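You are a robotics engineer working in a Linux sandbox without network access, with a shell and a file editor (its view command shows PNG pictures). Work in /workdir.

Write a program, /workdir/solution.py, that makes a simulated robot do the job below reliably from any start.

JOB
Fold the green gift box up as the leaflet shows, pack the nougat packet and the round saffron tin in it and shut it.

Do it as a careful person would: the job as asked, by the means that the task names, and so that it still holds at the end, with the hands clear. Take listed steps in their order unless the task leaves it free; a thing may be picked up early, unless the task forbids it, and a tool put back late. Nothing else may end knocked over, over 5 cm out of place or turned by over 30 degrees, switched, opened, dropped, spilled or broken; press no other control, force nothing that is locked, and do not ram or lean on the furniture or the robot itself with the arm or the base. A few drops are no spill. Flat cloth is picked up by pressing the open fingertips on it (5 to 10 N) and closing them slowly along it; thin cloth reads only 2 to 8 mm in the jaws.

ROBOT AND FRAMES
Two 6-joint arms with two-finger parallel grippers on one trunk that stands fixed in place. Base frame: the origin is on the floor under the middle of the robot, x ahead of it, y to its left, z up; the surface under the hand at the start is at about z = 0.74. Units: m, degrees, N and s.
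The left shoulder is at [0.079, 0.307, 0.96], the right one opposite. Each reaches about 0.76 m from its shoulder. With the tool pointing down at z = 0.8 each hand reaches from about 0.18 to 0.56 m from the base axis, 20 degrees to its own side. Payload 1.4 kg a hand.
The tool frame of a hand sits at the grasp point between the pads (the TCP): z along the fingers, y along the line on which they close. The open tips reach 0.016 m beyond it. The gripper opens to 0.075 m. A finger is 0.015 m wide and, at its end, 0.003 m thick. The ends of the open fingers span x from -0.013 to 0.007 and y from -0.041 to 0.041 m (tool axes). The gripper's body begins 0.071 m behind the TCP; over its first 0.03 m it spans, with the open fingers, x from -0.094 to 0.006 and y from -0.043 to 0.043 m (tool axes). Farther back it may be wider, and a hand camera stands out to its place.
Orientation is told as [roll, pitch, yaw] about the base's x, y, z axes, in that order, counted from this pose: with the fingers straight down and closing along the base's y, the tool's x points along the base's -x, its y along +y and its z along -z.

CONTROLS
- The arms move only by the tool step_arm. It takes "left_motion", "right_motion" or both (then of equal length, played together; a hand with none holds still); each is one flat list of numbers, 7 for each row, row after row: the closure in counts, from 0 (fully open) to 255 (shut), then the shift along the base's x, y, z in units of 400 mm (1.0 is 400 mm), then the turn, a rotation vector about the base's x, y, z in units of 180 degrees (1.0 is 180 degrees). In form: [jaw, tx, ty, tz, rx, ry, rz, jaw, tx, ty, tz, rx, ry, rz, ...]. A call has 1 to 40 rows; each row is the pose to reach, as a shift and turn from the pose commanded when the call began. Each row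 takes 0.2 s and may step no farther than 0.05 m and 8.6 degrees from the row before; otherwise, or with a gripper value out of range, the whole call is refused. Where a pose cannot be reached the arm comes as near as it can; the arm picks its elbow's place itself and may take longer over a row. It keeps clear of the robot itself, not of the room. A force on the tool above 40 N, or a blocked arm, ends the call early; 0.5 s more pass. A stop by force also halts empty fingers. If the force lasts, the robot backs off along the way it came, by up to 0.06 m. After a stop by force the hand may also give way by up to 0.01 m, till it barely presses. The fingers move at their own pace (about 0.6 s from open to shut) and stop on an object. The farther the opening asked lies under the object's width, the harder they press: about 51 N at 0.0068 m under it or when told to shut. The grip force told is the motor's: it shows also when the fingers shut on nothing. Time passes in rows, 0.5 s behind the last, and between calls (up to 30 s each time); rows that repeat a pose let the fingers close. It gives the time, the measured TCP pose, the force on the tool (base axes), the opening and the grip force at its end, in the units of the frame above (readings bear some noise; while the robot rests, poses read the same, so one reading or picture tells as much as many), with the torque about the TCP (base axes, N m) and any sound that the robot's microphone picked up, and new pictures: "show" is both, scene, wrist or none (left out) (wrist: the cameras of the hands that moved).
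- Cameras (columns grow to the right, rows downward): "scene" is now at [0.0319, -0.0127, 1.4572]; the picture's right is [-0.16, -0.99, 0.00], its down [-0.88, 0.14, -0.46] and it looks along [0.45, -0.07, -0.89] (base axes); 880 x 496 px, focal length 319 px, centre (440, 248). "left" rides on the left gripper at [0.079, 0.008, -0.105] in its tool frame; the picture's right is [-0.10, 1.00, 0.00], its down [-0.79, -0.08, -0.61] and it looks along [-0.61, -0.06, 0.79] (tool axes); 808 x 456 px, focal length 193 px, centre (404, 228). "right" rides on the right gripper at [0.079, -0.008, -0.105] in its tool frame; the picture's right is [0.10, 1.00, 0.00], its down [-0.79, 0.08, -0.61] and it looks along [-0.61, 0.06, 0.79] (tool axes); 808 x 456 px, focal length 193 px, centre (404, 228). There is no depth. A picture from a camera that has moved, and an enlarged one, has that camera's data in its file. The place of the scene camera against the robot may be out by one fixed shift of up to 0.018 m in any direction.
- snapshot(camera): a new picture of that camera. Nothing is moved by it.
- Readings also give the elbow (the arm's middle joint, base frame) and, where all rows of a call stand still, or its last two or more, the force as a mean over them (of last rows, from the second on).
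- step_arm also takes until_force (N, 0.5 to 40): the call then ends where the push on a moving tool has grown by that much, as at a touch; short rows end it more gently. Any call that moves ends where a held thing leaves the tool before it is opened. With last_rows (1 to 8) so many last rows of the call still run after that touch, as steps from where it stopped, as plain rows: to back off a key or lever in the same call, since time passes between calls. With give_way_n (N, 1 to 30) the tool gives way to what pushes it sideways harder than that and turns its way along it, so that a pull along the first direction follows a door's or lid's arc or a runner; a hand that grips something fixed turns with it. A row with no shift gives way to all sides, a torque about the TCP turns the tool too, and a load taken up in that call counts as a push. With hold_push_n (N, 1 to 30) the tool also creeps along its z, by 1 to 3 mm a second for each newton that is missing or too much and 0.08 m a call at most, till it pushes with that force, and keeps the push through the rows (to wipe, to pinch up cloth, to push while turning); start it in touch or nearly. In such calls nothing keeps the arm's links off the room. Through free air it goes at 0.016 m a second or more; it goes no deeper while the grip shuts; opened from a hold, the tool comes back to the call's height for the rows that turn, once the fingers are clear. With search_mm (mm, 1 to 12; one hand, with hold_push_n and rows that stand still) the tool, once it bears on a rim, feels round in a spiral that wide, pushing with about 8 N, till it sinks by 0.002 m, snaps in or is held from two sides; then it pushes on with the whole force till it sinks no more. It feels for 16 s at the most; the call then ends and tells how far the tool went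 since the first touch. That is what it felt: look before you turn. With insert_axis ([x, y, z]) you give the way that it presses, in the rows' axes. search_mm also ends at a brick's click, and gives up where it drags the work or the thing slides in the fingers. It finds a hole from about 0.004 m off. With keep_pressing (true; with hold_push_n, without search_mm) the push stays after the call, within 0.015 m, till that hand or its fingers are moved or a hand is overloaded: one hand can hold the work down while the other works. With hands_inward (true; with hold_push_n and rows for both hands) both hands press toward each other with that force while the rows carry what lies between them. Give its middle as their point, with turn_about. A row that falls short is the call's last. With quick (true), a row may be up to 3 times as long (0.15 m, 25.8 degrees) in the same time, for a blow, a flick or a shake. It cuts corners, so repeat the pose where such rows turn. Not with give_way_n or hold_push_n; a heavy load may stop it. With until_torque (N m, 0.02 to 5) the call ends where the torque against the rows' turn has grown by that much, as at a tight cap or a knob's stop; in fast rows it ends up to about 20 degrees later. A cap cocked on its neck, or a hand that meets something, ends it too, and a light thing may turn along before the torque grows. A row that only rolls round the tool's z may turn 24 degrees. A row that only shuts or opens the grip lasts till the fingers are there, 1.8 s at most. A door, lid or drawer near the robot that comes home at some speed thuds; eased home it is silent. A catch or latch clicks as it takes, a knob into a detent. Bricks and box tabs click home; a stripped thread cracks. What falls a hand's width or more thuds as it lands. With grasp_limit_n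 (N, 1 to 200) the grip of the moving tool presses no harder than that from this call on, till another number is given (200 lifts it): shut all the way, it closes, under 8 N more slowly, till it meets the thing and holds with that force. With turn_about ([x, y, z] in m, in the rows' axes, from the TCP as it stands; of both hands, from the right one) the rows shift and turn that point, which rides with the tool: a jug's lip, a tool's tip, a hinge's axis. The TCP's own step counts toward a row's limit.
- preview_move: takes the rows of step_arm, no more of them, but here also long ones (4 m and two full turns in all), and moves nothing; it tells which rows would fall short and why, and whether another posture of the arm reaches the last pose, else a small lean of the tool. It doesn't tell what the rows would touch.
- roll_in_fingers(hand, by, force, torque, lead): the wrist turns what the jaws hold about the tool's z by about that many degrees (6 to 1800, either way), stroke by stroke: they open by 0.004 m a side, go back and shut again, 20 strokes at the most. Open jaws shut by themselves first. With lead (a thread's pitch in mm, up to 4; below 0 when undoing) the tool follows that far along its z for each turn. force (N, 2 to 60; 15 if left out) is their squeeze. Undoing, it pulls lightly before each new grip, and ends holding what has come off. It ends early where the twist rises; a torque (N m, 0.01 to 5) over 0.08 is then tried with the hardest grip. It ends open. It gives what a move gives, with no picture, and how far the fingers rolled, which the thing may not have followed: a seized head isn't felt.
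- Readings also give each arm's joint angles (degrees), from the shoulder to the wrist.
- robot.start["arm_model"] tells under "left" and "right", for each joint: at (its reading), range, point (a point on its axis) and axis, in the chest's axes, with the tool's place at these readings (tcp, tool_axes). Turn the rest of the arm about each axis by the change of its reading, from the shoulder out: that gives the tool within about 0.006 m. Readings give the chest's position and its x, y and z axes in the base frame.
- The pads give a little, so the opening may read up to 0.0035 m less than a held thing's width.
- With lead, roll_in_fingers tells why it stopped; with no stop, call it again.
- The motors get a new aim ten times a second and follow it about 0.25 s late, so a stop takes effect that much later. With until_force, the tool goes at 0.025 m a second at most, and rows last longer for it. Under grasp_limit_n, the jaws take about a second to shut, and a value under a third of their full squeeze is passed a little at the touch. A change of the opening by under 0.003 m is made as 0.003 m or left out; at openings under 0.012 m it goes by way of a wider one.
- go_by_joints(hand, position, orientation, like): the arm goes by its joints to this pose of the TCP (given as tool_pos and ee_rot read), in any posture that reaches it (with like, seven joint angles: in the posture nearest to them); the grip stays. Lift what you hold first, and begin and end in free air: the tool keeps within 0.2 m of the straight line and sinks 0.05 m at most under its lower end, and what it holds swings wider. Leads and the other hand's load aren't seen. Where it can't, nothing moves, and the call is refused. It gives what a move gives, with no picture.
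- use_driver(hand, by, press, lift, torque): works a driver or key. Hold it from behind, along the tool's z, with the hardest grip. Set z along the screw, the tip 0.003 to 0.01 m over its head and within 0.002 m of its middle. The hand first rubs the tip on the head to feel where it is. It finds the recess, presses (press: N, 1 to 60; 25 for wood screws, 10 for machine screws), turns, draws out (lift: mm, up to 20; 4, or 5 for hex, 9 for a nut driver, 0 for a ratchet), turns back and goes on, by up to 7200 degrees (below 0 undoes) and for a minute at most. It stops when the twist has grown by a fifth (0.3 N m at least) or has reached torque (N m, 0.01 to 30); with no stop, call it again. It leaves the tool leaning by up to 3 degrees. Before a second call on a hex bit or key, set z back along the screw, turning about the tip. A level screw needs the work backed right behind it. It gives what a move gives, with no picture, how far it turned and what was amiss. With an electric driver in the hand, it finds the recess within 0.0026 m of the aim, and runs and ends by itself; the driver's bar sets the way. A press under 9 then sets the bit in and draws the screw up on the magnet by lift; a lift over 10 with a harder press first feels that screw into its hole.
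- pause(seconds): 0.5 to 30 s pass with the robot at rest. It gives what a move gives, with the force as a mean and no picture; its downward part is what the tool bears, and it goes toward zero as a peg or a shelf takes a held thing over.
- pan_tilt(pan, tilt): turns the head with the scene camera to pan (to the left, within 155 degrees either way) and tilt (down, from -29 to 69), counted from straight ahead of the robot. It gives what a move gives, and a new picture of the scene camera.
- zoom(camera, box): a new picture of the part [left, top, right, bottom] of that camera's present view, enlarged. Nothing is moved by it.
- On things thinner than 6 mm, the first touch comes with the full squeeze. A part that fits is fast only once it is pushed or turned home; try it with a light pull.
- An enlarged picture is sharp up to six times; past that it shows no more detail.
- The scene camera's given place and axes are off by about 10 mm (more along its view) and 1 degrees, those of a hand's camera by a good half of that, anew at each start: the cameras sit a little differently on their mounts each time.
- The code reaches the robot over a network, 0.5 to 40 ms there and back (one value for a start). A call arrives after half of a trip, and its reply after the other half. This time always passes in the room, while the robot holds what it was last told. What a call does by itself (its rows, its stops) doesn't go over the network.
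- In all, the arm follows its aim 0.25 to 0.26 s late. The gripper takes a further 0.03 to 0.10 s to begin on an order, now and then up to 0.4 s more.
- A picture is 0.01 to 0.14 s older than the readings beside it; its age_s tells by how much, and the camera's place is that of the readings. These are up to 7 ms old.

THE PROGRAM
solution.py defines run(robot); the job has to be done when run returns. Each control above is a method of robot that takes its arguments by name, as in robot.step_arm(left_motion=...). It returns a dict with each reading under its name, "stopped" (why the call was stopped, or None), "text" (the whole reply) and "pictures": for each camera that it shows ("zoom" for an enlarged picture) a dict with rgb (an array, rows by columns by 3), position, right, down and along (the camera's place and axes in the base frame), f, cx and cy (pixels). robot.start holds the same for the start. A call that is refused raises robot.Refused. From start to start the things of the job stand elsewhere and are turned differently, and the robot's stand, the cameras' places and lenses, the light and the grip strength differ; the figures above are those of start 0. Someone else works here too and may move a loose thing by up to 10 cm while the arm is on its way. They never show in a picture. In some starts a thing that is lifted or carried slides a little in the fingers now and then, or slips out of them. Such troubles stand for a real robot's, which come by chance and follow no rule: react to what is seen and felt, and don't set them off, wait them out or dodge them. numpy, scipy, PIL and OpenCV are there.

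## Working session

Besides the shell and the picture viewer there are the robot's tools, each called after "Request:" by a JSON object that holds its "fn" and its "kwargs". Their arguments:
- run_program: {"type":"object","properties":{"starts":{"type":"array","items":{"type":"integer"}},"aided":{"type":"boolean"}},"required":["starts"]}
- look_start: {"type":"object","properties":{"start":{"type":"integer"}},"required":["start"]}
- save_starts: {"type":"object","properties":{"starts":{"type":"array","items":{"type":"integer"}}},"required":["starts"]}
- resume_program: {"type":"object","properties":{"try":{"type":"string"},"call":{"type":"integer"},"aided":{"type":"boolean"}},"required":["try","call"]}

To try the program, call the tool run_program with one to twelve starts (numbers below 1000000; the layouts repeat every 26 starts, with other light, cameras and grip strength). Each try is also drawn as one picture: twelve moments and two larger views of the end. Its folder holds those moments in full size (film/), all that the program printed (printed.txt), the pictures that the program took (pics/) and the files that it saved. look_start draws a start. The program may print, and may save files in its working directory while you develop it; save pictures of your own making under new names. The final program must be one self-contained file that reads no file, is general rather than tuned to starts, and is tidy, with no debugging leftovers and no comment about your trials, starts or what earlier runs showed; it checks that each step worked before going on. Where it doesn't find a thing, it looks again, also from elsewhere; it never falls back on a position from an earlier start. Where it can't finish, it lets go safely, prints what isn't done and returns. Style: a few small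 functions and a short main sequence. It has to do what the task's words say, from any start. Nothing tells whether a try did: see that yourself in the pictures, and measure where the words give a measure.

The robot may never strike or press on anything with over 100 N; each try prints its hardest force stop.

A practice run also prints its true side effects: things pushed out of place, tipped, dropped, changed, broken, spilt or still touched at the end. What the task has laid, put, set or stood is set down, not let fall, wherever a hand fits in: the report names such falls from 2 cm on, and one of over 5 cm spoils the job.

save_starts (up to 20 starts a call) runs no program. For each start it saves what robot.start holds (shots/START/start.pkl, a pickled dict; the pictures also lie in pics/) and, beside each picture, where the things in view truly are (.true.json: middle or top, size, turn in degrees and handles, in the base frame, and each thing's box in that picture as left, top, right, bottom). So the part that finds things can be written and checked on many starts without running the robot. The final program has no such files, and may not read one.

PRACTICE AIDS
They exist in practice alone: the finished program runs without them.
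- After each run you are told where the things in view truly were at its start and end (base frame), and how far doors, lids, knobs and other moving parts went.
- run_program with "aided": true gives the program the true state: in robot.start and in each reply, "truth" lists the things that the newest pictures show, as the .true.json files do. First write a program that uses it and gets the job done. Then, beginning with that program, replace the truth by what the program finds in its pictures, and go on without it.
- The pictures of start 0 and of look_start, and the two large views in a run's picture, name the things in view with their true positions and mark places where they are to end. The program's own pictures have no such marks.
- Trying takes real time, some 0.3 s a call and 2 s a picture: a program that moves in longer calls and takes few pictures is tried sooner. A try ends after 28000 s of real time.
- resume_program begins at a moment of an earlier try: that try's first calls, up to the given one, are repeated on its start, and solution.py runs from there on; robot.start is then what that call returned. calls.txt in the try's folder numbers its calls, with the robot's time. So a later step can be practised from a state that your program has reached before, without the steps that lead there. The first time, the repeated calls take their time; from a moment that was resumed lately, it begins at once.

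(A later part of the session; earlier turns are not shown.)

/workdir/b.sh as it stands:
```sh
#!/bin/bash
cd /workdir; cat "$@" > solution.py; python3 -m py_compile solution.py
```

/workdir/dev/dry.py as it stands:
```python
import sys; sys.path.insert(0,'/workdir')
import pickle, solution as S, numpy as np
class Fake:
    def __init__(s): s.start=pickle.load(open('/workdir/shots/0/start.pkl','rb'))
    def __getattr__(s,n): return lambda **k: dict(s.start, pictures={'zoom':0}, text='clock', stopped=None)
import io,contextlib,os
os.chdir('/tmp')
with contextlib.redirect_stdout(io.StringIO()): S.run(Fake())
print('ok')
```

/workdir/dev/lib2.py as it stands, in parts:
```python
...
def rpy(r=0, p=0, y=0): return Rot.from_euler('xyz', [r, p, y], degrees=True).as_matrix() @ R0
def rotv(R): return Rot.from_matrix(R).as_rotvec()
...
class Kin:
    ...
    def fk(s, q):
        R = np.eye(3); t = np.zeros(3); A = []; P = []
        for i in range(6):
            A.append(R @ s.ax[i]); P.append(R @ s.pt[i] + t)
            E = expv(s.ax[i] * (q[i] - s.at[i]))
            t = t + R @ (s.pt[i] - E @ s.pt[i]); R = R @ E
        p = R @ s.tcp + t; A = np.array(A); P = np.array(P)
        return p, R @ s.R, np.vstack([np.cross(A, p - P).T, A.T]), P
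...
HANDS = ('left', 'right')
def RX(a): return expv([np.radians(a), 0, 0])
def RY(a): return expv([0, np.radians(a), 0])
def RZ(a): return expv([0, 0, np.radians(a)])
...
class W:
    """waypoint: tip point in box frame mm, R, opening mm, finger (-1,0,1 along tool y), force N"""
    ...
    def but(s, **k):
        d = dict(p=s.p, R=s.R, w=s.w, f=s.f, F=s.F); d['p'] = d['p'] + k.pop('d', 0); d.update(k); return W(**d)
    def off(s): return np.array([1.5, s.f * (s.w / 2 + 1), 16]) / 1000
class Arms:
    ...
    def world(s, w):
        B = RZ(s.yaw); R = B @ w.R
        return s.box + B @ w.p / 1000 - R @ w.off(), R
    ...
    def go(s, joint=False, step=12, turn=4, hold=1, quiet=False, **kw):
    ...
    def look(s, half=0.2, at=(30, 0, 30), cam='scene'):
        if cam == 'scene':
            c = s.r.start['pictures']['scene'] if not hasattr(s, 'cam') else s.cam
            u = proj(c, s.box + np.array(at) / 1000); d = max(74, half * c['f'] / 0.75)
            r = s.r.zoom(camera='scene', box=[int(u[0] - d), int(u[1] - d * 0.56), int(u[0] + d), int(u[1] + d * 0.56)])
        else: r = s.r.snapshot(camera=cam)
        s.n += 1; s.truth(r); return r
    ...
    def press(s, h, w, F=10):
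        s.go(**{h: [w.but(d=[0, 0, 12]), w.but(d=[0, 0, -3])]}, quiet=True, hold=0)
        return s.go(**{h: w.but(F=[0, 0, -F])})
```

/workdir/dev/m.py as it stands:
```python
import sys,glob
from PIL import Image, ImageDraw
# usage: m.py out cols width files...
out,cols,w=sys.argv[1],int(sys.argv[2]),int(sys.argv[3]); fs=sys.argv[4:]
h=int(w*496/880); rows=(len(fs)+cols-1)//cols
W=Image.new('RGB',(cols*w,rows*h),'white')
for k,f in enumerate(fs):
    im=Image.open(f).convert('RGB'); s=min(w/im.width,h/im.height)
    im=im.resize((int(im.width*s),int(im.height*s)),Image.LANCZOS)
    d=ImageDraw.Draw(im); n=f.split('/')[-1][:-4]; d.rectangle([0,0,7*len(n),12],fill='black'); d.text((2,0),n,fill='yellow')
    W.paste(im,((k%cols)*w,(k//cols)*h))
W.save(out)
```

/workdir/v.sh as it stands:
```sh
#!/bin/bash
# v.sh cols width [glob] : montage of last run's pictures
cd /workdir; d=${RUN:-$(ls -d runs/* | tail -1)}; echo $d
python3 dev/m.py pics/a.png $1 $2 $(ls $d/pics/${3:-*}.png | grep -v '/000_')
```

Request:
{"fn": "run_program", "kwargs": {"starts": [0], "aided": true}}

```text
start 0: the program ran to its end; ended at 53 s after 43 calls; force stops 0; side effects: gift box is still touched; picture: runs/008_start0/film.png
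truly, at the start (base frame, m): green gift box middle [0.345, 0.05, 0.741], turned -90.0 degrees; nougat packet middle [0.385, -0.315, 0.756], turned -75.0 degrees; green gift box inside top [0.349, 0.05, 0.743], turned -90.0 degrees; round saffron tin middle [0.296, -0.338, 0.756], turned -75.0 degrees; sweets board middle [0.339, -0.327, 0.744], turned -75.0 degrees; green gift box left inner wall middle [0.345, 0.238, 0.741], turned to 0.0 degrees (shut 90.0, open 0.0); green gift box left wall top middle [0.345, 0.206, 0.741], turned to 0.0 degrees (shut 90.0, open 0.0); green gift box right inner wall middle [0.345, -0.138, 0.741], turned to 0.0 degrees (shut 90.0, open 0.0); green gift box left outer wall middle [0.345, 0.173, 0.741], turned to -0.0 degrees (shut 90.0, open 0.0); green gift box right wall top middle [0.345, -0.106, 0.741], turned to 0.0 degrees (shut 90.0, open 0.0); green gift box left front ear middle [0.26, 0.165, 0.741], turned to -0.0 degrees (shut 90.0, open 0.0); green gift box right outer wall middle [0.345, -0.073, 0.741], turned to -0.0 degrees (shut 90.0, open 0.0); green gift box left back ear middle [0.43, 0.165, 0.741], turned to 0.0 degrees (shut 90.0, open 0.0); green gift box right back ear middle [0.43, -0.065, 0.741], turned to 0.0 degrees (shut 90.0, open 0.0); green gift box right front ear middle [0.26, -0.065, 0.741], turned to -0.0 degrees (shut 90.0, open 0.0); green gift box right lid wing middle [0.516, -0.054, 0.741], turned to 0.0 degrees (shut 90.0, open 0.0)
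truly, at the end (base frame, m): green gift box middle [0.343, 0.059, 0.741], turned -90.0 degrees; nougat packet middle [0.385, -0.315, 0.756], turned -75.0 degrees; green gift box inside top [0.347, 0.059, 0.743], turned -90.0 degrees; round saffron tin middle [0.296, -0.338, 0.756], turned -75.0 degrees; green gift box right inner wall middle [0.342, -0.129, 0.742], turned to 0.9 degrees (shut 90.0, open 0.0); green gift box left outer wall middle [0.344, 0.182, 0.742], turned to 0.0 degrees (shut 90.0, open 0.0); green gift box front wall middle [0.258, 0.059, 0.742], turned to 0.0 degrees (shut 90.0, open 0.0); green gift box back wall middle [0.43, 0.058, 0.742], turned to 0.0 degrees (shut 90.0, open 0.0); green gift box right wall top middle [0.342, -0.097, 0.742], turned to 0.8 degrees (shut 90.0, open 0.0); green gift box left front ear middle [0.26, 0.174, 0.742], turned to 0.0 degrees (shut 90.0, open 0.0); green gift box left back ear middle [0.429, 0.173, 0.742], turned to 0.0 degrees (shut 90.0, open 0.0); green gift box left wall top middle [0.345, 0.215, 0.742], turned to -0.0 degrees (shut 90.0, open 0.0); green gift box right outer wall middle [0.343, -0.064, 0.741], turned to -0.0 degrees (shut 90.0, open 0.0); sweets board middle [0.339, -0.327, 0.744], turned -75.0 degrees; green gift box left inner wall middle [0.345, 0.247, 0.742], turned to -0.0 degrees (shut 90.0, open 0.0); green gift box right back ear middle [0.427, -0.057, 0.742], turned to 0.0 degrees (shut 90.0, open 0.0)
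truly, parts that move: green gift box left inner wall turns from 90 (shut) to 0 (open) degrees: 0 at the start, 0 to 0 on the way, -0 at the end; green gift box left wall top turns from 90 (shut) to 0 (open) degrees: 0 at the start, 0 to 0 on the way, -0 at the end; green gift box right inner wall turns from 90 (shut) to 0 (open) degrees: 0 at the start, 0 to 3.3 on the way, 0.9 at the end; green gift box left outer wall turns from 90 (shut) to 0 (open) degrees: -0 at the start, -0 to -0 on the way, 0 at the end; green gift box right wall top turns from 90 (shut) to 0 (open) degrees: 0 at the start, 0 to 3.6 on the way, 0.8 at the end; green gift box left front ear turns from 90 (shut) to 0 (open) degrees: -0 at the start, -0 to -0 on the way, 0 at the end; green gift box right outer wall turns from 90 (shut) to 0 (open) degrees: -0 at the start, -0 to 3.8 on the way, -0 at the end; green gift box left back ear turns from 90 (shut) to 0 (open) degrees: 0 at the start, 0 to 0 on the way, 0 at the end
1 l [ 0. 40. 40.] err [-0.4 -0.9 -1.7] w 0.0 | 1 r [   0. -235.   30.] err [-1.9 -0.  -1. ] w 0.0252 | 
3 l [ 0. 40.  3.] err [-4.2  0.7 -0.2] w 0.0 | 
6 r [   0. -232.    0.] err [-0.2 -1.7 -0.9] w 0.0311 | 
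7 r [   0. -219.    0.] err [-4.1  1.4 -1. ] w 0.0311 | 
   T8 box [0. 1. 1.] 0.0 tilt 0
9 r [   0. -219.    4.] err [-11.2  12.4   4.1] w 0.0311 | 
   T10 box [-1.  2.  1.] 0.0 tilt 0
11 r [   0. -218.   15.] err [-10.5  12.3   4. ] w 0.0311 | 
   T12 box [-1.  2.  1.] 0.0 tilt 0
16 r [   0. -232.    0.] err [-3.4 -1.1 -1.8] w 0.0311 | 
17 r [   0. -219.    0.] err [ 5.3 12.1  3.6] w 0.0311 | 
   T18 box [-1.  2.  1.] 0.0 tilt 0
19 r [   0. -219.    4.] err [ 1.7 14.5  3.2] w 0.0311 | 
   T20 box [-1.  2.  1.] 0.0 tilt 0
21 r [   0. -218.   15.] err [ 1.  14.6  3. ] w 0.0311 | 
   T22 box [-1.  2.  1.] 0.0 tilt 0
26 r [   0. -232.    0.] err [-1.7 -1.6 -1.9] w 0.0 | 
27 r [   0. -219.    0.] err [ 2.2  2.  -1.2] w 0.0 | 
   T28 box [-1.  2.  1.] 0.0 tilt 0
29 r [   0. -219.    4.] err [ 2.7  2.1 -1.8] w 0.0 | 
   T30 box [-1.  2.  1.] 0.0 tilt 0
31 r [   0. -218.   15.] err [ 2.5  2.5 -1. ] w 0.0 | 
   T32 RIW=3 ROW=4 RWT=3 box [-1.  2.  1.] 0.0 tilt 0
36 r [   0. -232.    0.] err [-1.1  0.  -0.4] w 0.0 | 
37 r [   0. -219.    0.] err [ 0.8  1.6 -1.3] w 0.0 | 
   T38 RIW=1 box [-1.  3.  1.] 0.0 tilt 0
39 r [   0. -219.    4.] err [-0.1  5.8 -3. ] w 0.0 | 
   T40 box [-1.  7.  1.] 0.0 tilt 0
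41 r [   0. -218.   15.] err [-0.2  7.2 -2.2] w 0.0 | 
   T42 RIW=3 ROW=4 RWT=4 box [-2.  9.  1.] 0.0 tilt 0
```

```bash
cd /workdir; ./v.sh 3 520
```

```text
runs/008_start0
```

View /workdir/pics/a.png

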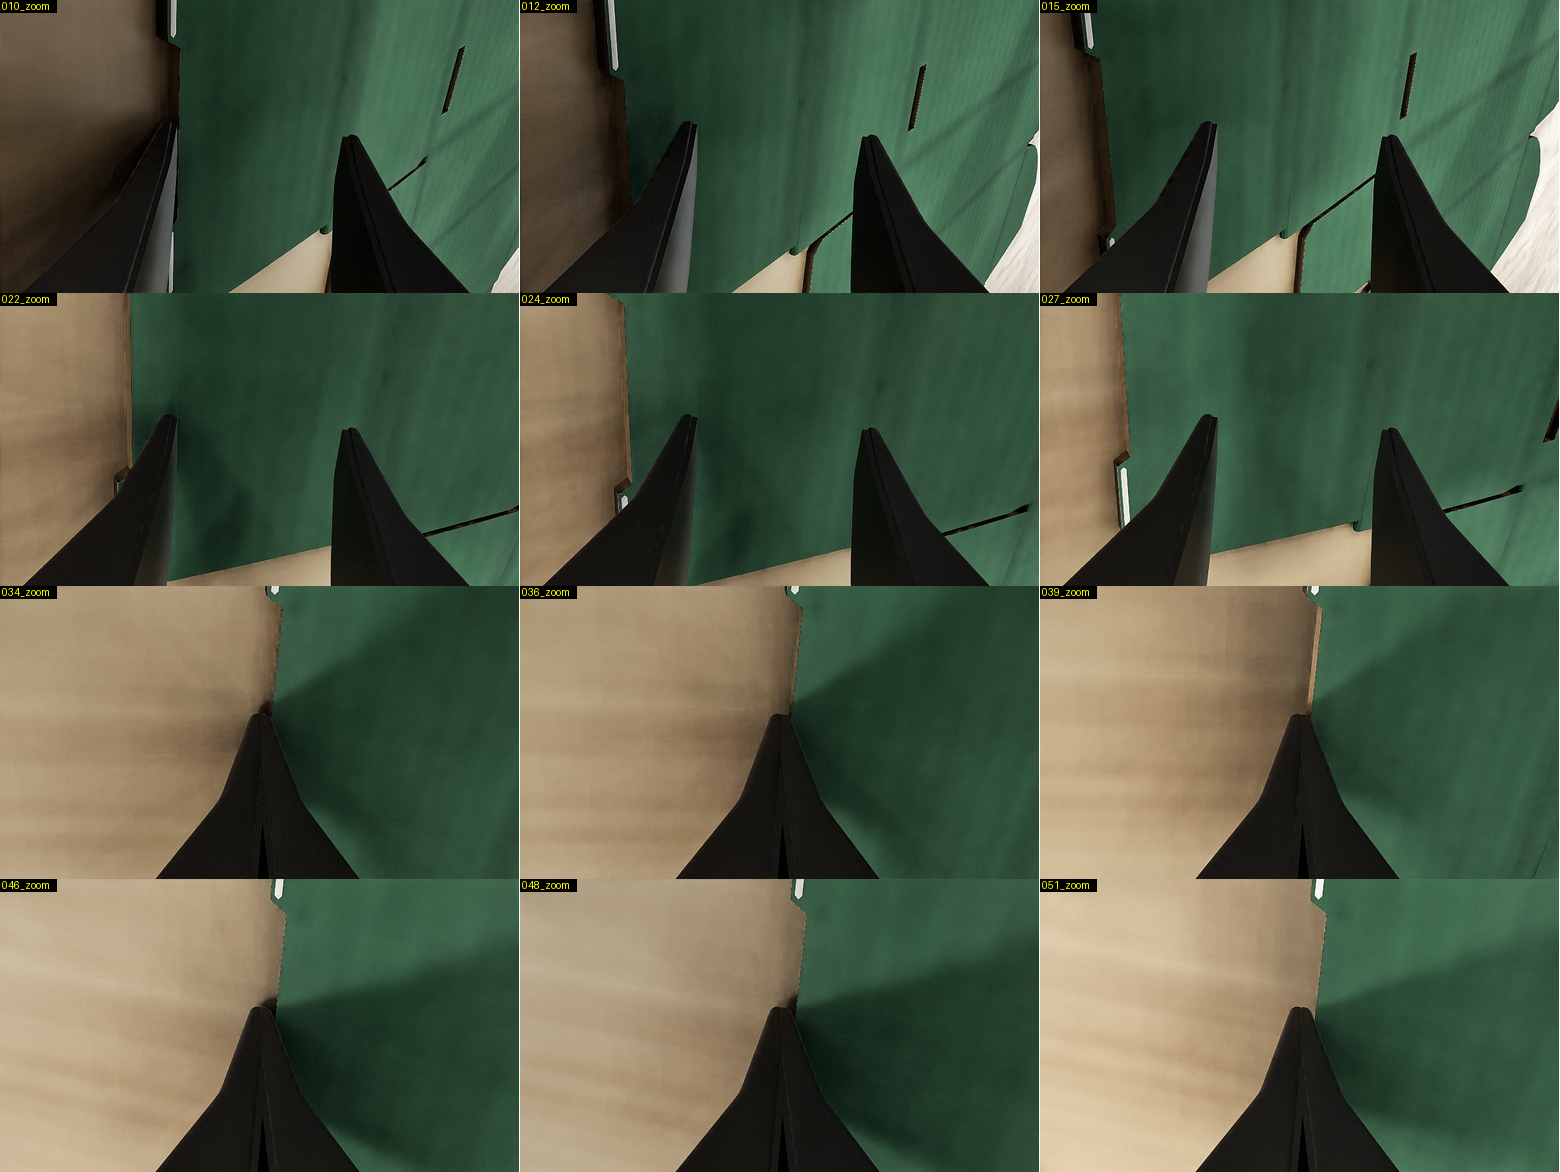

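```bash
cd /workdir; cat > dev/e4.py <<'EOF'
def run(robot):
    A = Arms(robot)
    RL = RY(15) @ RX(-20) @ rpy(0, 0, -90)
    h = W([40, 50, 40], RL)
    def R(t): return RY(-t) @ rpy(0, 0, 90)
    y = -60
    s = W([-130, y, 25], R(8))
    A.go(left=h, right=s)
    A.press('left', h.but(p=[40, 50, 3]), 14)
    A.press('right', s.but(p=[-128, y, 0]), 1.5)
    A.go(right=[s.but(p=[-118, y, 0], F=[1, 0, -1.5]), s.but(p=[-118, y, 0], F=[3.5, 0, -1.5])], step=4)
    def arc(a, r=61.5, F=0, t=8):
        c, n = np.cos(np.radians(a)), np.sin(np.radians(a))
        return W([-56.5 - r * c, y, r * n], R(t), F=[F * c, 0, -F * n * 0.5])
    A.go(right=[arc(0, F=3.5), arc(8, F=3.5), arc(16, F=3.5)], step=2); A.look(cam='right')
    A.go(right=[arc(24, F=3), arc(32, F=2.5, t=15), arc(40, F=2, t=25)], step=3); A.look(cam='right')
    A.go(right=[arc(35, 61.5, 0, 35), arc(40, 50, 0, 40), arc(60, 45, 0, 40)], step=3); A.look(cam='right')
    A.go(right=[arc(10, 45, 0, 40)], step=5); A.look(cam='right')
    for a in (88, 110, 135):
        A.go(right=[arc(b, 45, 0, 40) for b in range(20, a, 15)] + [arc(a, 45, 0, 40 )], step=8); A.look(cam='right')
        A.go(right=[arc(b, 45, 0, 40) for b in range(a, 10, -15)] + [arc(10, 50, 0, 40)], step=8); A.look(cam='right')
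    robot.pause(seconds=20); A.look(cam='right')
EOF
./b.sh dev/lib2.py dev/e4.py; python3 dev/dry.py 2>&1 | tail -3
```

```text
ok
```

Request:
{"fn": "run_program", "kwargs": {"starts": [0], "aided": true}}

```text
start 0: the program ran to its end; ended at 64 s after 28 calls; force stops 0; side effects: gift box is still touched; picture: runs/009_start0/film.png
truly, at the start (base frame, m): green gift box middle [0.345, 0.05, 0.741], turned -90.0 degrees; nougat packet middle [0.385, -0.315, 0.756], turned -75.0 degrees; green gift box inside top [0.349, 0.05, 0.743], turned -90.0 degrees; round saffron tin middle [0.296, -0.338, 0.756], turned -75.0 degrees; sweets board middle [0.339, -0.327, 0.744], turned -75.0 degrees; green gift box left inner wall middle [0.345, 0.238, 0.741], turned to 0.0 degrees (shut 90.0, open 0.0); green gift box left wall top middle [0.345, 0.206, 0.741], turned to 0.0 degrees (shut 90.0, open 0.0); green gift box right inner wall middle [0.345, -0.138, 0.741], turned to 0.0 degrees (shut 90.0, open 0.0); green gift box left outer wall middle [0.345, 0.173, 0.741], turned to -0.0 degrees (shut 90.0, open 0.0); green gift box right wall top middle [0.345, -0.106, 0.741], turned to 0.0 degrees (shut 90.0, open 0.0); green gift box left front ear middle [0.26, 0.165, 0.741], turned to -0.0 degrees (shut 90.0, open 0.0); green gift box right outer wall middle [0.345, -0.073, 0.741], turned to -0.0 degrees (shut 90.0, open 0.0); green gift box left back ear middle [0.43, 0.165, 0.741], turned to 0.0 degrees (shut 90.0, open 0.0); green gift box right back ear middle [0.43, -0.065, 0.741], turned to 0.0 degrees (shut 90.0, open 0.0); green gift box right front ear middle [0.26, -0.065, 0.741], turned to -0.0 degrees (shut 90.0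, open 0.0); green gift box right lid wing middle [0.516, -0.054, 0.741], turned to 0.0 degrees (shut 90.0, open 0.0)
truly, at the end (base frame, m): green gift box middle [0.345, 0.05, 0.741], turned -90.0 degrees; nougat packet middle [0.385, -0.315, 0.756], turned -75.0 degrees; green gift box inside top [0.349, 0.05, 0.743], turned -90.0 degrees; round saffron tin middle [0.296, -0.338, 0.756], turned -75.0 degrees; green gift box right front ear middle [0.26, -0.065, 0.742], turned to -0.0 degrees (shut 90.0, open 0.0); green gift box left back ear middle [0.43, 0.165, 0.741], turned to 0.0 degrees (shut 90.0, open 0.0); green gift box left outer wall middle [0.345, 0.173, 0.741], turned to 0.0 degrees (shut 90.0, open 0.0); green gift box front wall middle [0.259, 0.05, 0.742], turned to -0.0 degrees (shut 90.0, open 0.0); green gift box back wall middle [0.431, 0.05, 0.741], turned to 0.0 degrees (shut 90.0, open 0.0); green gift box left wall top middle [0.345, 0.206, 0.742], turned to -0.0 degrees (shut 90.0, open 0.0); green gift box right outer wall middle [0.345, -0.073, 0.742], turned to -0.0 degrees (shut 90.0, open 0.0); green gift box right wall top middle [0.345, -0.106, 0.742], turned to 0.0 degrees (shut 90.0, open 0.0); green gift box left inner wall middle [0.345, 0.238, 0.742], turned to -0.0 degrees (shut 90.0, open 0.0); green gift box left lid wing middle [0.516, 0.153, 0.741], turned to 0.0 degrees (shut 90.0, open 0.0); green gift box left front ear middle [0.26, 0.165, 0.741], turned to 0.0 degrees (shut 90.0, open 0.0); green gift box right inner wall middle [0.345, -0.138, 0.742], turned to 0.0 degrees (shut 90.0, open 0.0)
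truly, parts that move: green gift box left inner wall turns from 90 (shut) to 0 (open) degrees: 0 at the start, 0 to 0 on the way, -0 at the end; green gift box left wall top turns from 90 (shut) to 0 (open) degrees: 0 at the start, 0 to 0 on the way, -0 at the end; green gift box right inner wall turns from 90 (shut) to 0 (open) degrees: 0 at the start, 0 to 0 on the way, 0 at the end; green gift box left outer wall turns from 90 (shut) to 0 (open) degrees: -0 at the start, -0 to -0 on the way, 0 at the end; green gift box right wall top turns from 90 (shut) to 0 (open) degrees: 0 at the start, 0 to 0 on the way, 0 at the end; green gift box left front ear turns from 90 (shut) to 0 (open) degrees: -0 at the start, -0 to -0 on the way, 0 at the end; green gift box right outer wall turns from 90 (shut) to 0 (open) degrees: -0 at the start, -0 to -0 on the way, -0 at the end; green gift box left back ear turns from 90 (shut) to 0 (open) degrees: 0 at the start, 0 to 0 on the way, 0 at the end
!! None ["right hand out of reach, approached as far as the arm can: row 18 (row 18: the arm would meet the robot's body; short by 0.007 m and 1.0 degrees)"]
1 l [40. 50. 40.] err [ 4.4 19.3  8.5] w 0.0 | 1 r [-130.  -60.   25.] err [ 24.5 -14.5  11.4] w 0.0 | 
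3 l [40. 50.  3.] err [ 1.5 21.7  0. ] w 0.0 | 
5 r [-128.  -60.    0.] err [ 23.7 -15.9   8.7] w 0.0 | 
6 r [-118.  -60.    0.] err [ 36.1 -14.5  11.6] w 0.0 | 
7 r [-116.  -60.   17.] err [38.9 -9.2 11.5] w 0.0 | 
   T8 box [0. 0. 1.] 0.0 tilt 0
9 r [-104.  -60.   40.] err [ 28.2 -14.6   8.4] w 0.0 | 
   T10 box [0. 0. 1.] 0.0 tilt 0
11 r [-79. -60.  39.] err [24.5 -9.6 10. ] w 0.0 | 
   T12 box [0. 0. 1.] 0.0 tilt 0
!! None ["right hand out of reach, approached as far as the arm can: row 7 (row 7: the arm would meet the robot's body; short by 0.007 m and 0.0 degrees)"]
13 r [-101.  -60.    8.] err [ 30.5 -13.7  18. ] w 0.0 | 
   T14 box [0. 0. 1.] 0.0 tilt 0
15 r [-58. -60.  45.] err [ 29.2 -15.3  16.1] w 0.0 | 
   T16 box [0. 0. 1.] 0.0 tilt 0
!! None ["right hand out of reach, approached as far as the arm can: row 12 (row 12: the arm would meet the robot's body; short by 0.004 m and 1.0 degrees)"]
17 r [-106.  -60.    9.] err [ 35.  -15.8  19.4] w 0.0 | 
   T18 box [0. 0. 1.] 0.0 tilt 0
19 r [-41. -60.  42.] err [ 34.2 -10.6  21.5] w 0.0 | 
   T20 box [0. 0. 1.] 0.0 tilt 0
21 r [-106.  -60.    9.] err [ 33.7 -12.7  19.9] w 0.0 | 
   T22 box [0. 0. 1.] 0.0 tilt 0
23 r [-25. -60.  32.] err [ 32.5 -10.6  18.7] w 0.0 | 
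   T24 box [0. 0. 1.] 0.0 tilt 0
25 r [-106.  -60.    9.] err [ 32.8 -16.7  20.3] w 0.0 | 
   T26 box [0. 0. 1.] 0.0 tilt 0
   T27 box [0. 0. 1.] 0.0 tilt 0
```

```bash
cd /workdir; ./v.sh 4 450
```

```text
runs/009_start0
```

View /workdir/pics/a.png

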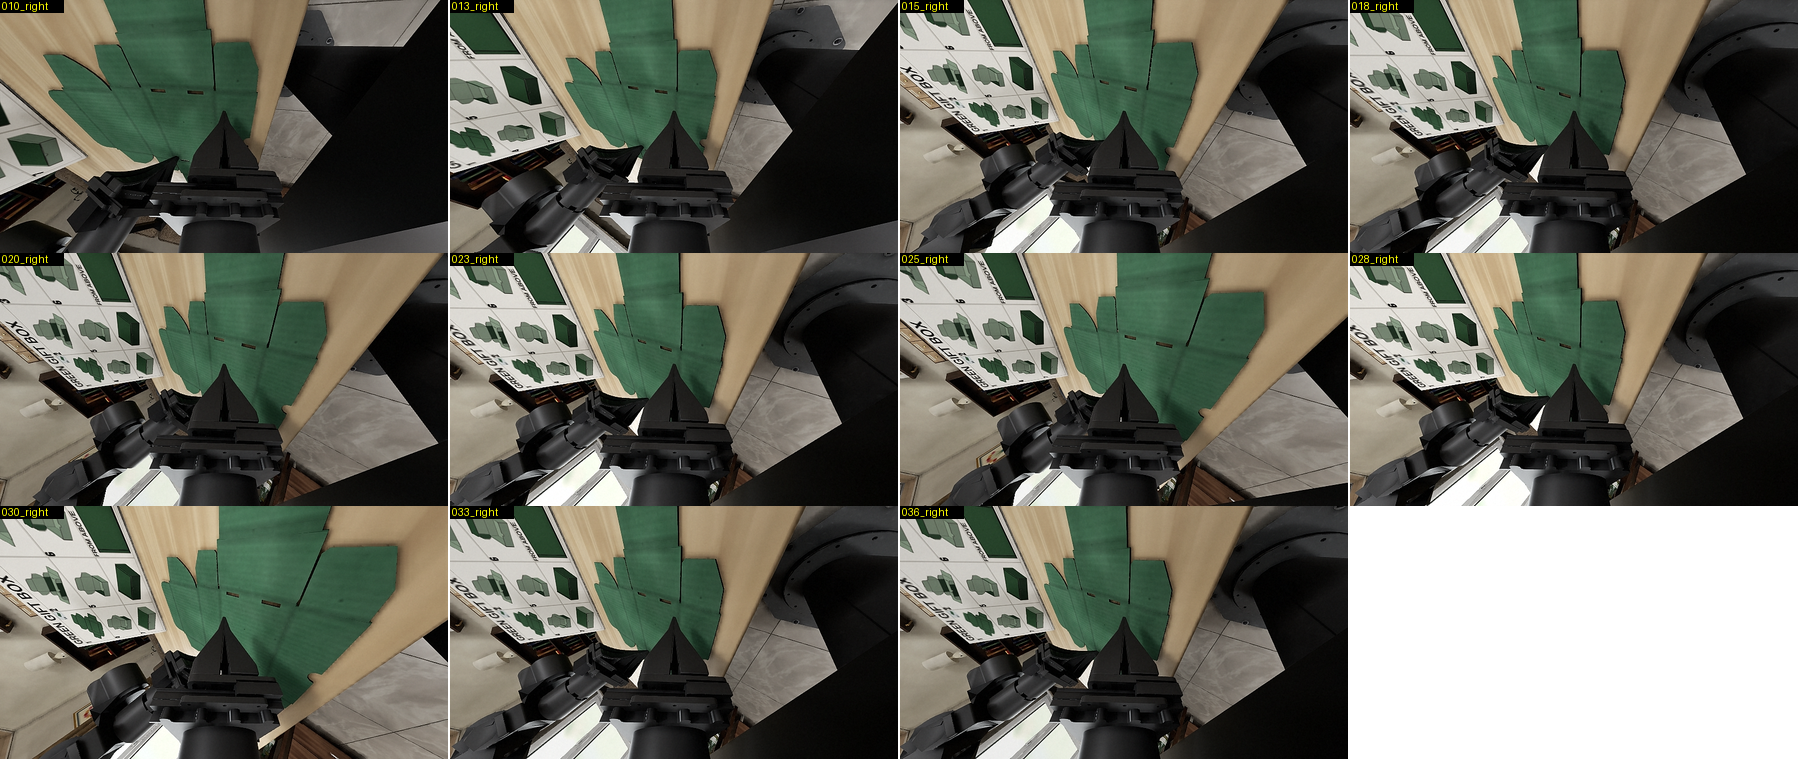

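```bash
cd /workdir; cat > dev/e5.py <<'EOF'
import re
def run(robot):
    A = Arms(robot, off={h: np.zeros(6) for h in HANDS})
    A.go(left=W([0, 350, 200], rpy()), right=W([50, -100, 150], rpy(0, 0, 45)), quiet=True)
    p0, Ra = A.K['right'].fk(A.qc['right'])[:2]
    def prev(ps):
        m = [float(x) for p, R in ps for x in [255, *((np.array(p) - p0) / 0.4), *(rotv(R @ Ra.T) / np.pi)]]
        t = robot.preview_move(right_motion=m)['text']
        k = re.search(r'row (\d+): ([^;]*); short by ([\d.]+)', t)
        return (ps[int(k[1]) - 1][0][0] + float(k[3]), k[2][-22:]) if k else t
    for name, R in [('yaw90', rpy(0, 0, 90)), ('yaw0', rpy()), ('yaw90 lean20', RY(-20) @ rpy(0, 0, 90)), ('yaw90 lean40', RY(-40) @ rpy(0, 0, 90)), ('yaw90 away20', RY(15) @ rpy(0, 0, 90)), ('side40', RX(40) @ rpy(0, 0, 90))]:
        print(name, [(z, prev([([0.38, -0.03, z], R)] + [([x, -0.03, z], R) for x in np.arange(0.37, 0.05, -0.01)])) for z in (0.76, 0.82, 0.9, 0.96)])
    c = robot.start['pictures']['scene']
    for u in [(150, 392), (655, 320), (703, 452)]:
        d = np.array(c['along']) + np.array(c['right']) * (u[0] - c['cx']) / c['f'] + np.array(c['down']) * (u[1] - c['cy']) / c['f']
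        print([(c['position'] + d * (z - c['position'][2]) / d[2]).round(3) for z in (0.87,)])
    A.go(right=W([100, -150, 60], RY(75) @ rpy(0, 0, 90)), joint=True, show='wrist') if 0 else 0
EOF
./b.sh dev/lib2.py dev/e5.py; python3 dev/m.py pics/a.png 2 800 runs/006_start0/pics/015_left.png runs/006_start0/pics/027_left.png runs/006_start6/pics/071_right.png runs/003_start0/pics/004_right.png
```

```text
(no output)
```

Request:
{"fn": "run_program", "kwargs": {"starts": [0]}}

```text
start 0: the program ran to its end; ended at 4 s after 25 calls; force stops 0; side effects: none; picture: runs/010_start0/film.png
truly, at the start (base frame, m): green gift box middle [0.345, 0.05, 0.741], turned -90.0 degrees; nougat packet middle [0.385, -0.315, 0.756], turned -75.0 degrees; green gift box inside top [0.349, 0.05, 0.743], turned -90.0 degrees; round saffron tin middle [0.296, -0.338, 0.756], turned -75.0 degrees; sweets board middle [0.339, -0.327, 0.744], turned -75.0 degrees; green gift box left inner wall middle [0.345, 0.238, 0.741], turned to 0.0 degrees (shut 90.0, open 0.0); green gift box left wall top middle [0.345, 0.206, 0.741], turned to 0.0 degrees (shut 90.0, open 0.0); green gift box right inner wall middle [0.345, -0.138, 0.741], turned to 0.0 degrees (shut 90.0, open 0.0); green gift box left outer wall middle [0.345, 0.173, 0.741], turned to -0.0 degrees (shut 90.0, open 0.0); green gift box right wall top middle [0.345, -0.106, 0.741], turned to 0.0 degrees (shut 90.0, open 0.0); green gift box left front ear middle [0.26, 0.165, 0.741], turned to -0.0 degrees (shut 90.0, open 0.0); green gift box right outer wall middle [0.345, -0.073, 0.741], turned to -0.0 degrees (shut 90.0, open 0.0); green gift box left back ear middle [0.43, 0.165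, 0.741], turned to 0.0 degrees (shut 90.0, open 0.0); green gift box right back ear middle [0.43, -0.065, 0.741], turned to 0.0 degrees (shut 90.0, open 0.0); green gift box right front ear middle [0.26, -0.065, 0.741], turned to -0.0 degrees (shut 90.0, open 0.0); green gift box right lid wing middle [0.516, -0.054, 0.741], turned to 0.0 degrees (shut 90.0, open 0.0)
truly, at the end (base frame, m): green gift box middle [0.345, 0.05, 0.741], turned -90.0 degrees; nougat packet middle [0.385, -0.315, 0.756], turned -75.0 degrees; green gift box inside top [0.349, 0.05, 0.743], turned -90.0 degrees; round saffron tin middle [0.296, -0.338, 0.756], turned -75.0 degrees; green gift box right back ear middle [0.43, -0.065, 0.741], turned to 0.0 degrees (shut 90.0, open 0.0); green gift box right outer wall middle [0.345, -0.073, 0.741], turned to -0.0 degrees (shut 90.0, open 0.0); green gift box right wall top middle [0.345, -0.106, 0.741], turned to 0.0 degrees (shut 90.0, open 0.0); green gift box right inner wall middle [0.345, -0.138, 0.741], turned to 0.0 degrees (shut 90.0, open 0.0); green gift box back wall middle [0.431, 0.05, 0.741], turned to -0.0 degrees (shut 90.0, open 0.0); green gift box right lid wing middle [0.516, -0.054, 0.741], turned to 0.0 degrees (shut 90.0, open 0.0); green gift box right front ear middle [0.26, -0.065, 0.741], turned to -0.0 degrees (shut 90.0, open 0.0); green gift box lid middle [0.515, 0.05, 0.741], turned to -0.0 degrees (shut 90.0, open 0.0); green gift box front wall middle [0.259, 0.05, 0.741], turned to 0.0 degrees (shut 90.0, open 0.0); green gift box left inner wall middle [0.345, 0.238, 0.741], turned to 0.0 degrees (shut 90.0, open 0.0); green gift box left back ear middle [0.43, 0.165, 0.741], turned to 0.0 degrees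 (shut 90.0, open 0.0); green gift box tuck flap middle [0.596, 0.05, 0.741], turned to -0.0 degrees (shut 90.0, open 0.0)
truly, parts that move: green gift box left inner wall turns from 90 (shut) to 0 (open) degrees: 0 at the start, 0 to 0 on the way, 0 at the end; green gift box left wall top turns from 90 (shut) to 0 (open) degrees: 0 at the start, 0 to 0 on the way, 0 at the end; green gift box right inner wall turns from 90 (shut) to 0 (open) degrees: 0 at the start, 0 to 0 on the way, 0 at the end; green gift box left outer wall turns from 90 (shut) to 0 (open) degrees: -0 at the start, -0 to -0 on the way, -0 at the end; green gift box right wall top turns from 90 (shut) to 0 (open) degrees: 0 at the start, 0 to 0 on the way, 0 at the end; green gift box left front ear turns from 90 (shut) to 0 (open) degrees: -0 at the start, -0 to -0 on the way, -0 at the end; green gift box right outer wall turns from 90 (shut) to 0 (open) degrees: -0 at the start, -0 to -0 on the way, -0 at the end; green gift box left back ear turns from 90 (shut) to 0 (open) degrees: 0 at the start, 0 to 0 on the way, 0 at the end
yaw90 [(0.76, (np.float64(0.20699999999999985), " meet the robot's body")), (0.82, (np.float64(0.17999999999999983), " meet the robot's body")), (0.9, 'every row is in reach'), (0.96, 'every row is in reach')]
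yaw0 [(0.76, (np.float64(0.17099999999999982), " meet the robot's body")), (0.82, (np.float64(0.16999999999999982), " meet the robot's body")), (0.9, 'every row is in reach'), (0.96, 'every row is in reach')]
yaw90 lean20 [(0.76, (np.float64(0.23399999999999987), " meet the robot's body")), (0.82, (np.float64(0.20099999999999985), " meet the robot's body")), (0.9, (np.float64(0.08599999999999974), " meet the robot's body")), (0.96, (np.float64(0.08599999999999974), " meet the robot's body"))]
yaw90 lean40 [(0.76, (np.float64(0.2819999999999999), " meet the robot's body")), (0.82, (np.float64(0.2509999999999999), " meet the robot's body")), (0.9, (np.float64(0.1369999999999998), " meet the robot's body")), (0.96, (np.float64(0.1369999999999998), " meet the robot's body"))]
yaw90 away20 [(0.76, (np.float64(0.18699999999999983), " meet the robot's body")), (0.82, (np.float64(0.16999999999999982), " meet the robot's body")), (0.9, (0.388, '(1 is at the shoulder)')), (0.96, (0.42, '(1 is at the shoulder)'))]
side40 [(0.76, (np.float64(0.20399999999999985), " meet the robot's body")), (0.82, (np.float64(0.18599999999999983), " meet the robot's body")), (0.9, 'every row is in reach'), (0.96, 'every row is in reach')]
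[array([0.143, 0.463, 0.87 ])]
[array([ 0.12 , -0.432,  0.87 ])]
[array([-0.087, -0.408,  0.87 ])]
```

View /workdir/pics/a.png

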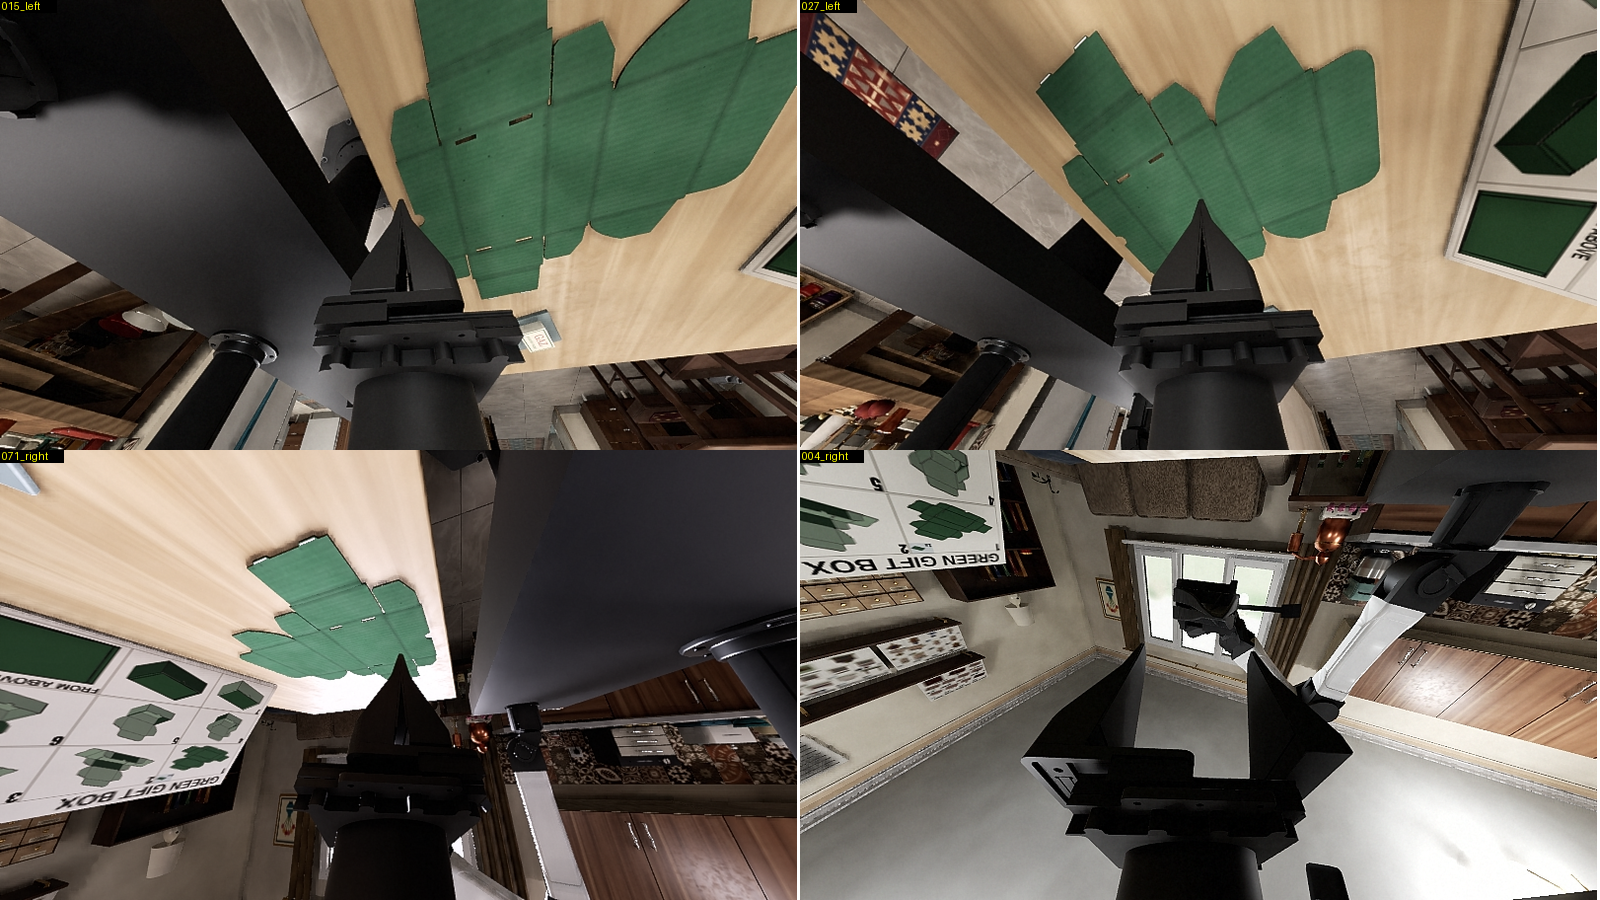

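```bash
cd /workdir; cat >> dev/lib2.py <<'EOF'
    def sync(s, r):
        for t in r['truth']:
            if t['name'] == 'green gift box':
                old = {h: s.world(s.at[h]) for h in HANDS if s.at[h]}
                s.box = np.array([*t['centre'][:2], 0.74]); s.yaw = t['yaw'] + 90
                for h, (p, R) in old.items():
                    w = s.at[h]; s.at[h] = w.but(p=RZ(-s.yaw) @ (p + R @ w.off() - s.box) * 1000, R=RZ(-s.yaw) @ R)
EOF
python3 - <<'EOF'
s=open('/workdir/dev/e4.py').read()
s=s.replace("""    A.go(left=h, right=s)
""","""    A.go(left=h.but(p=[40, 0, 40]))
    A.press('left', h.but(p=[40, 0, 3]), 2)
    A.go(left=h.but(p=[90, -15, 3], F=[0, 0, -2]))
    A.go(left=h.but(p=[90, -15, 40]))
    A.sync(A.look(cam='left'))
    A.go(left=h, right=s)
""")
open('/workdir/dev/e4.py','w').write(s)
EOF
sed -i "s/stopped=None)/stopped=None, truth=[dict(name='green gift box',centre=[.395,.035,.74],yaw=-90,tilt=0)])/" dev/dry.py
./b.sh dev/lib2.py dev/e4.py; python3 dev/dry.py 2>&1 | tail -3
```

```text
ok
```

Request:
{"fn": "run_program", "kwargs": {"starts": [0], "aided": true}}

```text
start 0: the program ran to its end; ended at 74 s after 34 calls; force stops 0; side effects: gift box is still touched; picture: runs/011_start0/film.png
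truly, at the start (base frame, m): green gift box middle [0.345, 0.05, 0.741], turned -90.0 degrees; nougat packet middle [0.385, -0.315, 0.756], turned -75.0 degrees; green gift box inside top [0.349, 0.05, 0.743], turned -90.0 degrees; round saffron tin middle [0.296, -0.338, 0.756], turned -75.0 degrees; sweets board middle [0.339, -0.327, 0.744], turned -75.0 degrees; green gift box left inner wall middle [0.345, 0.238, 0.741], turned to 0.0 degrees (shut 90.0, open 0.0); green gift box left wall top middle [0.345, 0.206, 0.741], turned to 0.0 degrees (shut 90.0, open 0.0); green gift box right inner wall middle [0.345, -0.138, 0.741], turned to 0.0 degrees (shut 90.0, open 0.0); green gift box left outer wall middle [0.345, 0.173, 0.741], turned to -0.0 degrees (shut 90.0, open 0.0); green gift box right wall top middle [0.345, -0.106, 0.741], turned to 0.0 degrees (shut 90.0, open 0.0); green gift box left front ear middle [0.26, 0.165, 0.741], turned to -0.0 degrees (shut 90.0, open 0.0); green gift box right outer wall middle [0.345, -0.073, 0.741], turned to -0.0 degrees (shut 90.0, open 0.0); green gift box left back ear middle [0.43, 0.165, 0.741], turned to 0.0 degrees (shut 90.0, open 0.0); green gift box right back ear middle [0.43, -0.065, 0.741], turned to 0.0 degrees (shut 90.0, open 0.0); green gift box right front ear middle [0.26, -0.065, 0.741], turned to -0.0 degrees (shut 90.0, open 0.0); green gift box right lid wing middle [0.516, -0.054, 0.741], turned to 0.0 degrees (shut 90.0, open 0.0)
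truly, at the end (base frame, m): green gift box middle [0.37, 0.039, 0.741], turned -87.0 degrees; nougat packet middle [0.385, -0.315, 0.756], turned -75.0 degrees; green gift box inside top [0.374, 0.04, 0.743], turned -87.0 degrees; green gift box front wall middle [0.285, 0.035, 0.742], turned to 0.4 degrees (shut 90.0, open 0.0); green gift box right front ear middle [0.291, -0.079, 0.742], turned to 0.0 degrees (shut 90.0, open 0.0); green gift box back wall middle [0.456, 0.043, 0.741], turned to 0.0 degrees (shut 90.0, open 0.0); green gift box left back ear middle [0.45, 0.158, 0.742], turned to 0.0 degrees (shut 90.0, open 0.0); green gift box left outer wall middle [0.365, 0.162, 0.742], turned to 0.0 degrees (shut 90.0, open 0.0); green gift box left wall top middle [0.363, 0.195, 0.742], turned to 0.0 degrees (shut 90.0, open 0.0); green gift box right outer wall middle [0.376, -0.083, 0.742], turned to -0.0 degrees (shut 90.0, open 0.0); green gift box left lid wing middle [0.537, 0.151, 0.742], turned to 0.0 degrees (shut 90.0, open 0.0); green gift box lid middle [0.541, 0.047, 0.741], turned to -0.0 degrees (shut 90.0, open 0.0); green gift box left inner wall middle [0.362, 0.227, 0.742], turned to 0.0 degrees (shut 90.0, open 0.0); green gift box right wall top middle [0.378, -0.116, 0.742], turned to -0.0 degrees (shut 90.0, open 0.0); green gift box left front ear middle [0.28, 0.15, 0.742], turned to 0.0 degrees (shut 90.0, open 0.0); green gift box right inner wall middle [0.379, -0.148, 0.742], turned to 0.0 degrees (shut 90.0, open 0.0)
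truly, parts that move: green gift box left inner wall turns from 90 (shut) to 0 (open) degrees: 0 at the start, 0 to 0 on the way, 0 at the end; green gift box left wall top turns from 90 (shut) to 0 (open) degrees: 0 at the start, 0 to 0 on the way, 0 at the end; green gift box right inner wall turns from 90 (shut) to 0 (open) degrees: 0 at the start, 0 to 0 on the way, 0 at the end; green gift box left outer wall turns from 90 (shut) to 0 (open) degrees: -0 at the start, -0 to -0 on the way, 0 at the end; green gift box right wall top turns from 90 (shut) to 0 (open) degrees: 0 at the start, 0 to 0 on the way, -0 at the end; green gift box left front ear turns from 90 (shut) to 0 (open) degrees: -0 at the start, -0 to -0 on the way, 0 at the end; green gift box right outer wall turns from 90 (shut) to 0 (open) degrees: -0 at the start, -0 to -0 on the way, -0 at the end; green gift box left back ear turns from 90 (shut) to 0 (open) degrees: 0 at the start, 0 to 0 on the way, 0 at the end
1 l [40.  0. 40.] err [ 0.9 -2.1 -0.6] w 0.0 | 
3 l [40.  0.  3.] err [-1.4 -1.9  1.1] w 0.0 | 
4 l [ 90. -15.   3.] err [-6.3 -2.   0.9] w 0.0 | 
5 l [ 90. -15.  40.] err [-1.7 -3.1 -1.3] w 0.0 | 
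   T6 box [21. -9.  1.] 0.0 tilt 0
!! None ["right hand out of reach, approached as far as the arm can: row 19 (row 19: the arm would meet the robot's body; short by 0.007 m and 1.0 degrees)"]
7 l [40. 50. 40.] err [-0.2  1.7 -7.4] w 0.0 | 7 r [-130.  -60.   25.] err [ 3.1 -3.8  3.8] w 0.0 | 
9 l [40. 50.  3.] err [-0.3  2.5 -0.7] w 0.0 | 
11 r [-128.  -60.    0.] err [ 4.  -4.   2.1] w 0.0 | 
12 r [-118.  -60.    0.] err [ 3.2 -9.8  1.7] w 0.0 | 
13 r [-116.  -60.   17.] err [19.9  1.2  1.9] w 0.0 | 
   T14 box [ 4. -2.  1.] 3.0 tilt 0
15 r [-104.  -60.   40.] err [10.4 -5.6 -0.2] w 0.0 | 
   T16 box [ 4. -2.  1.] 3.0 tilt 0
17 r [-79. -60.  39.] err [ 5.2 -3.3  0.2] w 0.0 | 
   T18 box [ 4. -2.  1.] 3.0 tilt 0
!! None ["right hand out of reach, approached as far as the arm can: row 5 (row 5: the arm would meet the robot's body; short by 0.004 m and 0.0 degrees)"]
19 r [-101.  -60.    8.] err [16.1 -3.9 17.4] w 0.0 | 
   T20 box [ 4. -2.  1.] 3.0 tilt 0
21 r [-58. -60.  45.] err [14.1 -5.3 12.7] w 0.0 | 
   T22 box [ 4. -2.  1.] 3.0 tilt 0
!! None ["right hand out of reach, approached as far as the arm can: row 12 (row 12: the arm would meet the robot's body; short by 0.008 m and 1.0 degrees)"]
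23 r [-106.  -60.    9.] err [19.8 -6.4 16.1] w 0.0 | 
   T24 box [ 4. -2.  1.] 3.0 tilt 0
25 r [-41. -60.  42.] err [20.9  4.1 18. ] w 0.0 | 
   T26 box [ 4. -2.  1.] 3.0 tilt 0
27 r [-106.  -60.    9.] err [21.9  2.2 17.4] w 0.0 | 
   T28 box [ 4. -2.  1.] 3.0 tilt 0
29 r [-25. -60.  32.] err [23.1  6.7 18.5] w 0.0 | 
   T30 box [ 4. -2.  1.] 3.0 tilt 0
31 r [-106.  -60.    9.] err [21.6 -1.3 15.7] w 0.0 | 
   T32 box [ 4. -2.  1.] 3.0 tilt 0
   T33 box [ 4. -2.  1.] 3.0 tilt 0
```

```bash
cd /workdir; ./v.sh 4 450
```

```text
runs/011_start0
```

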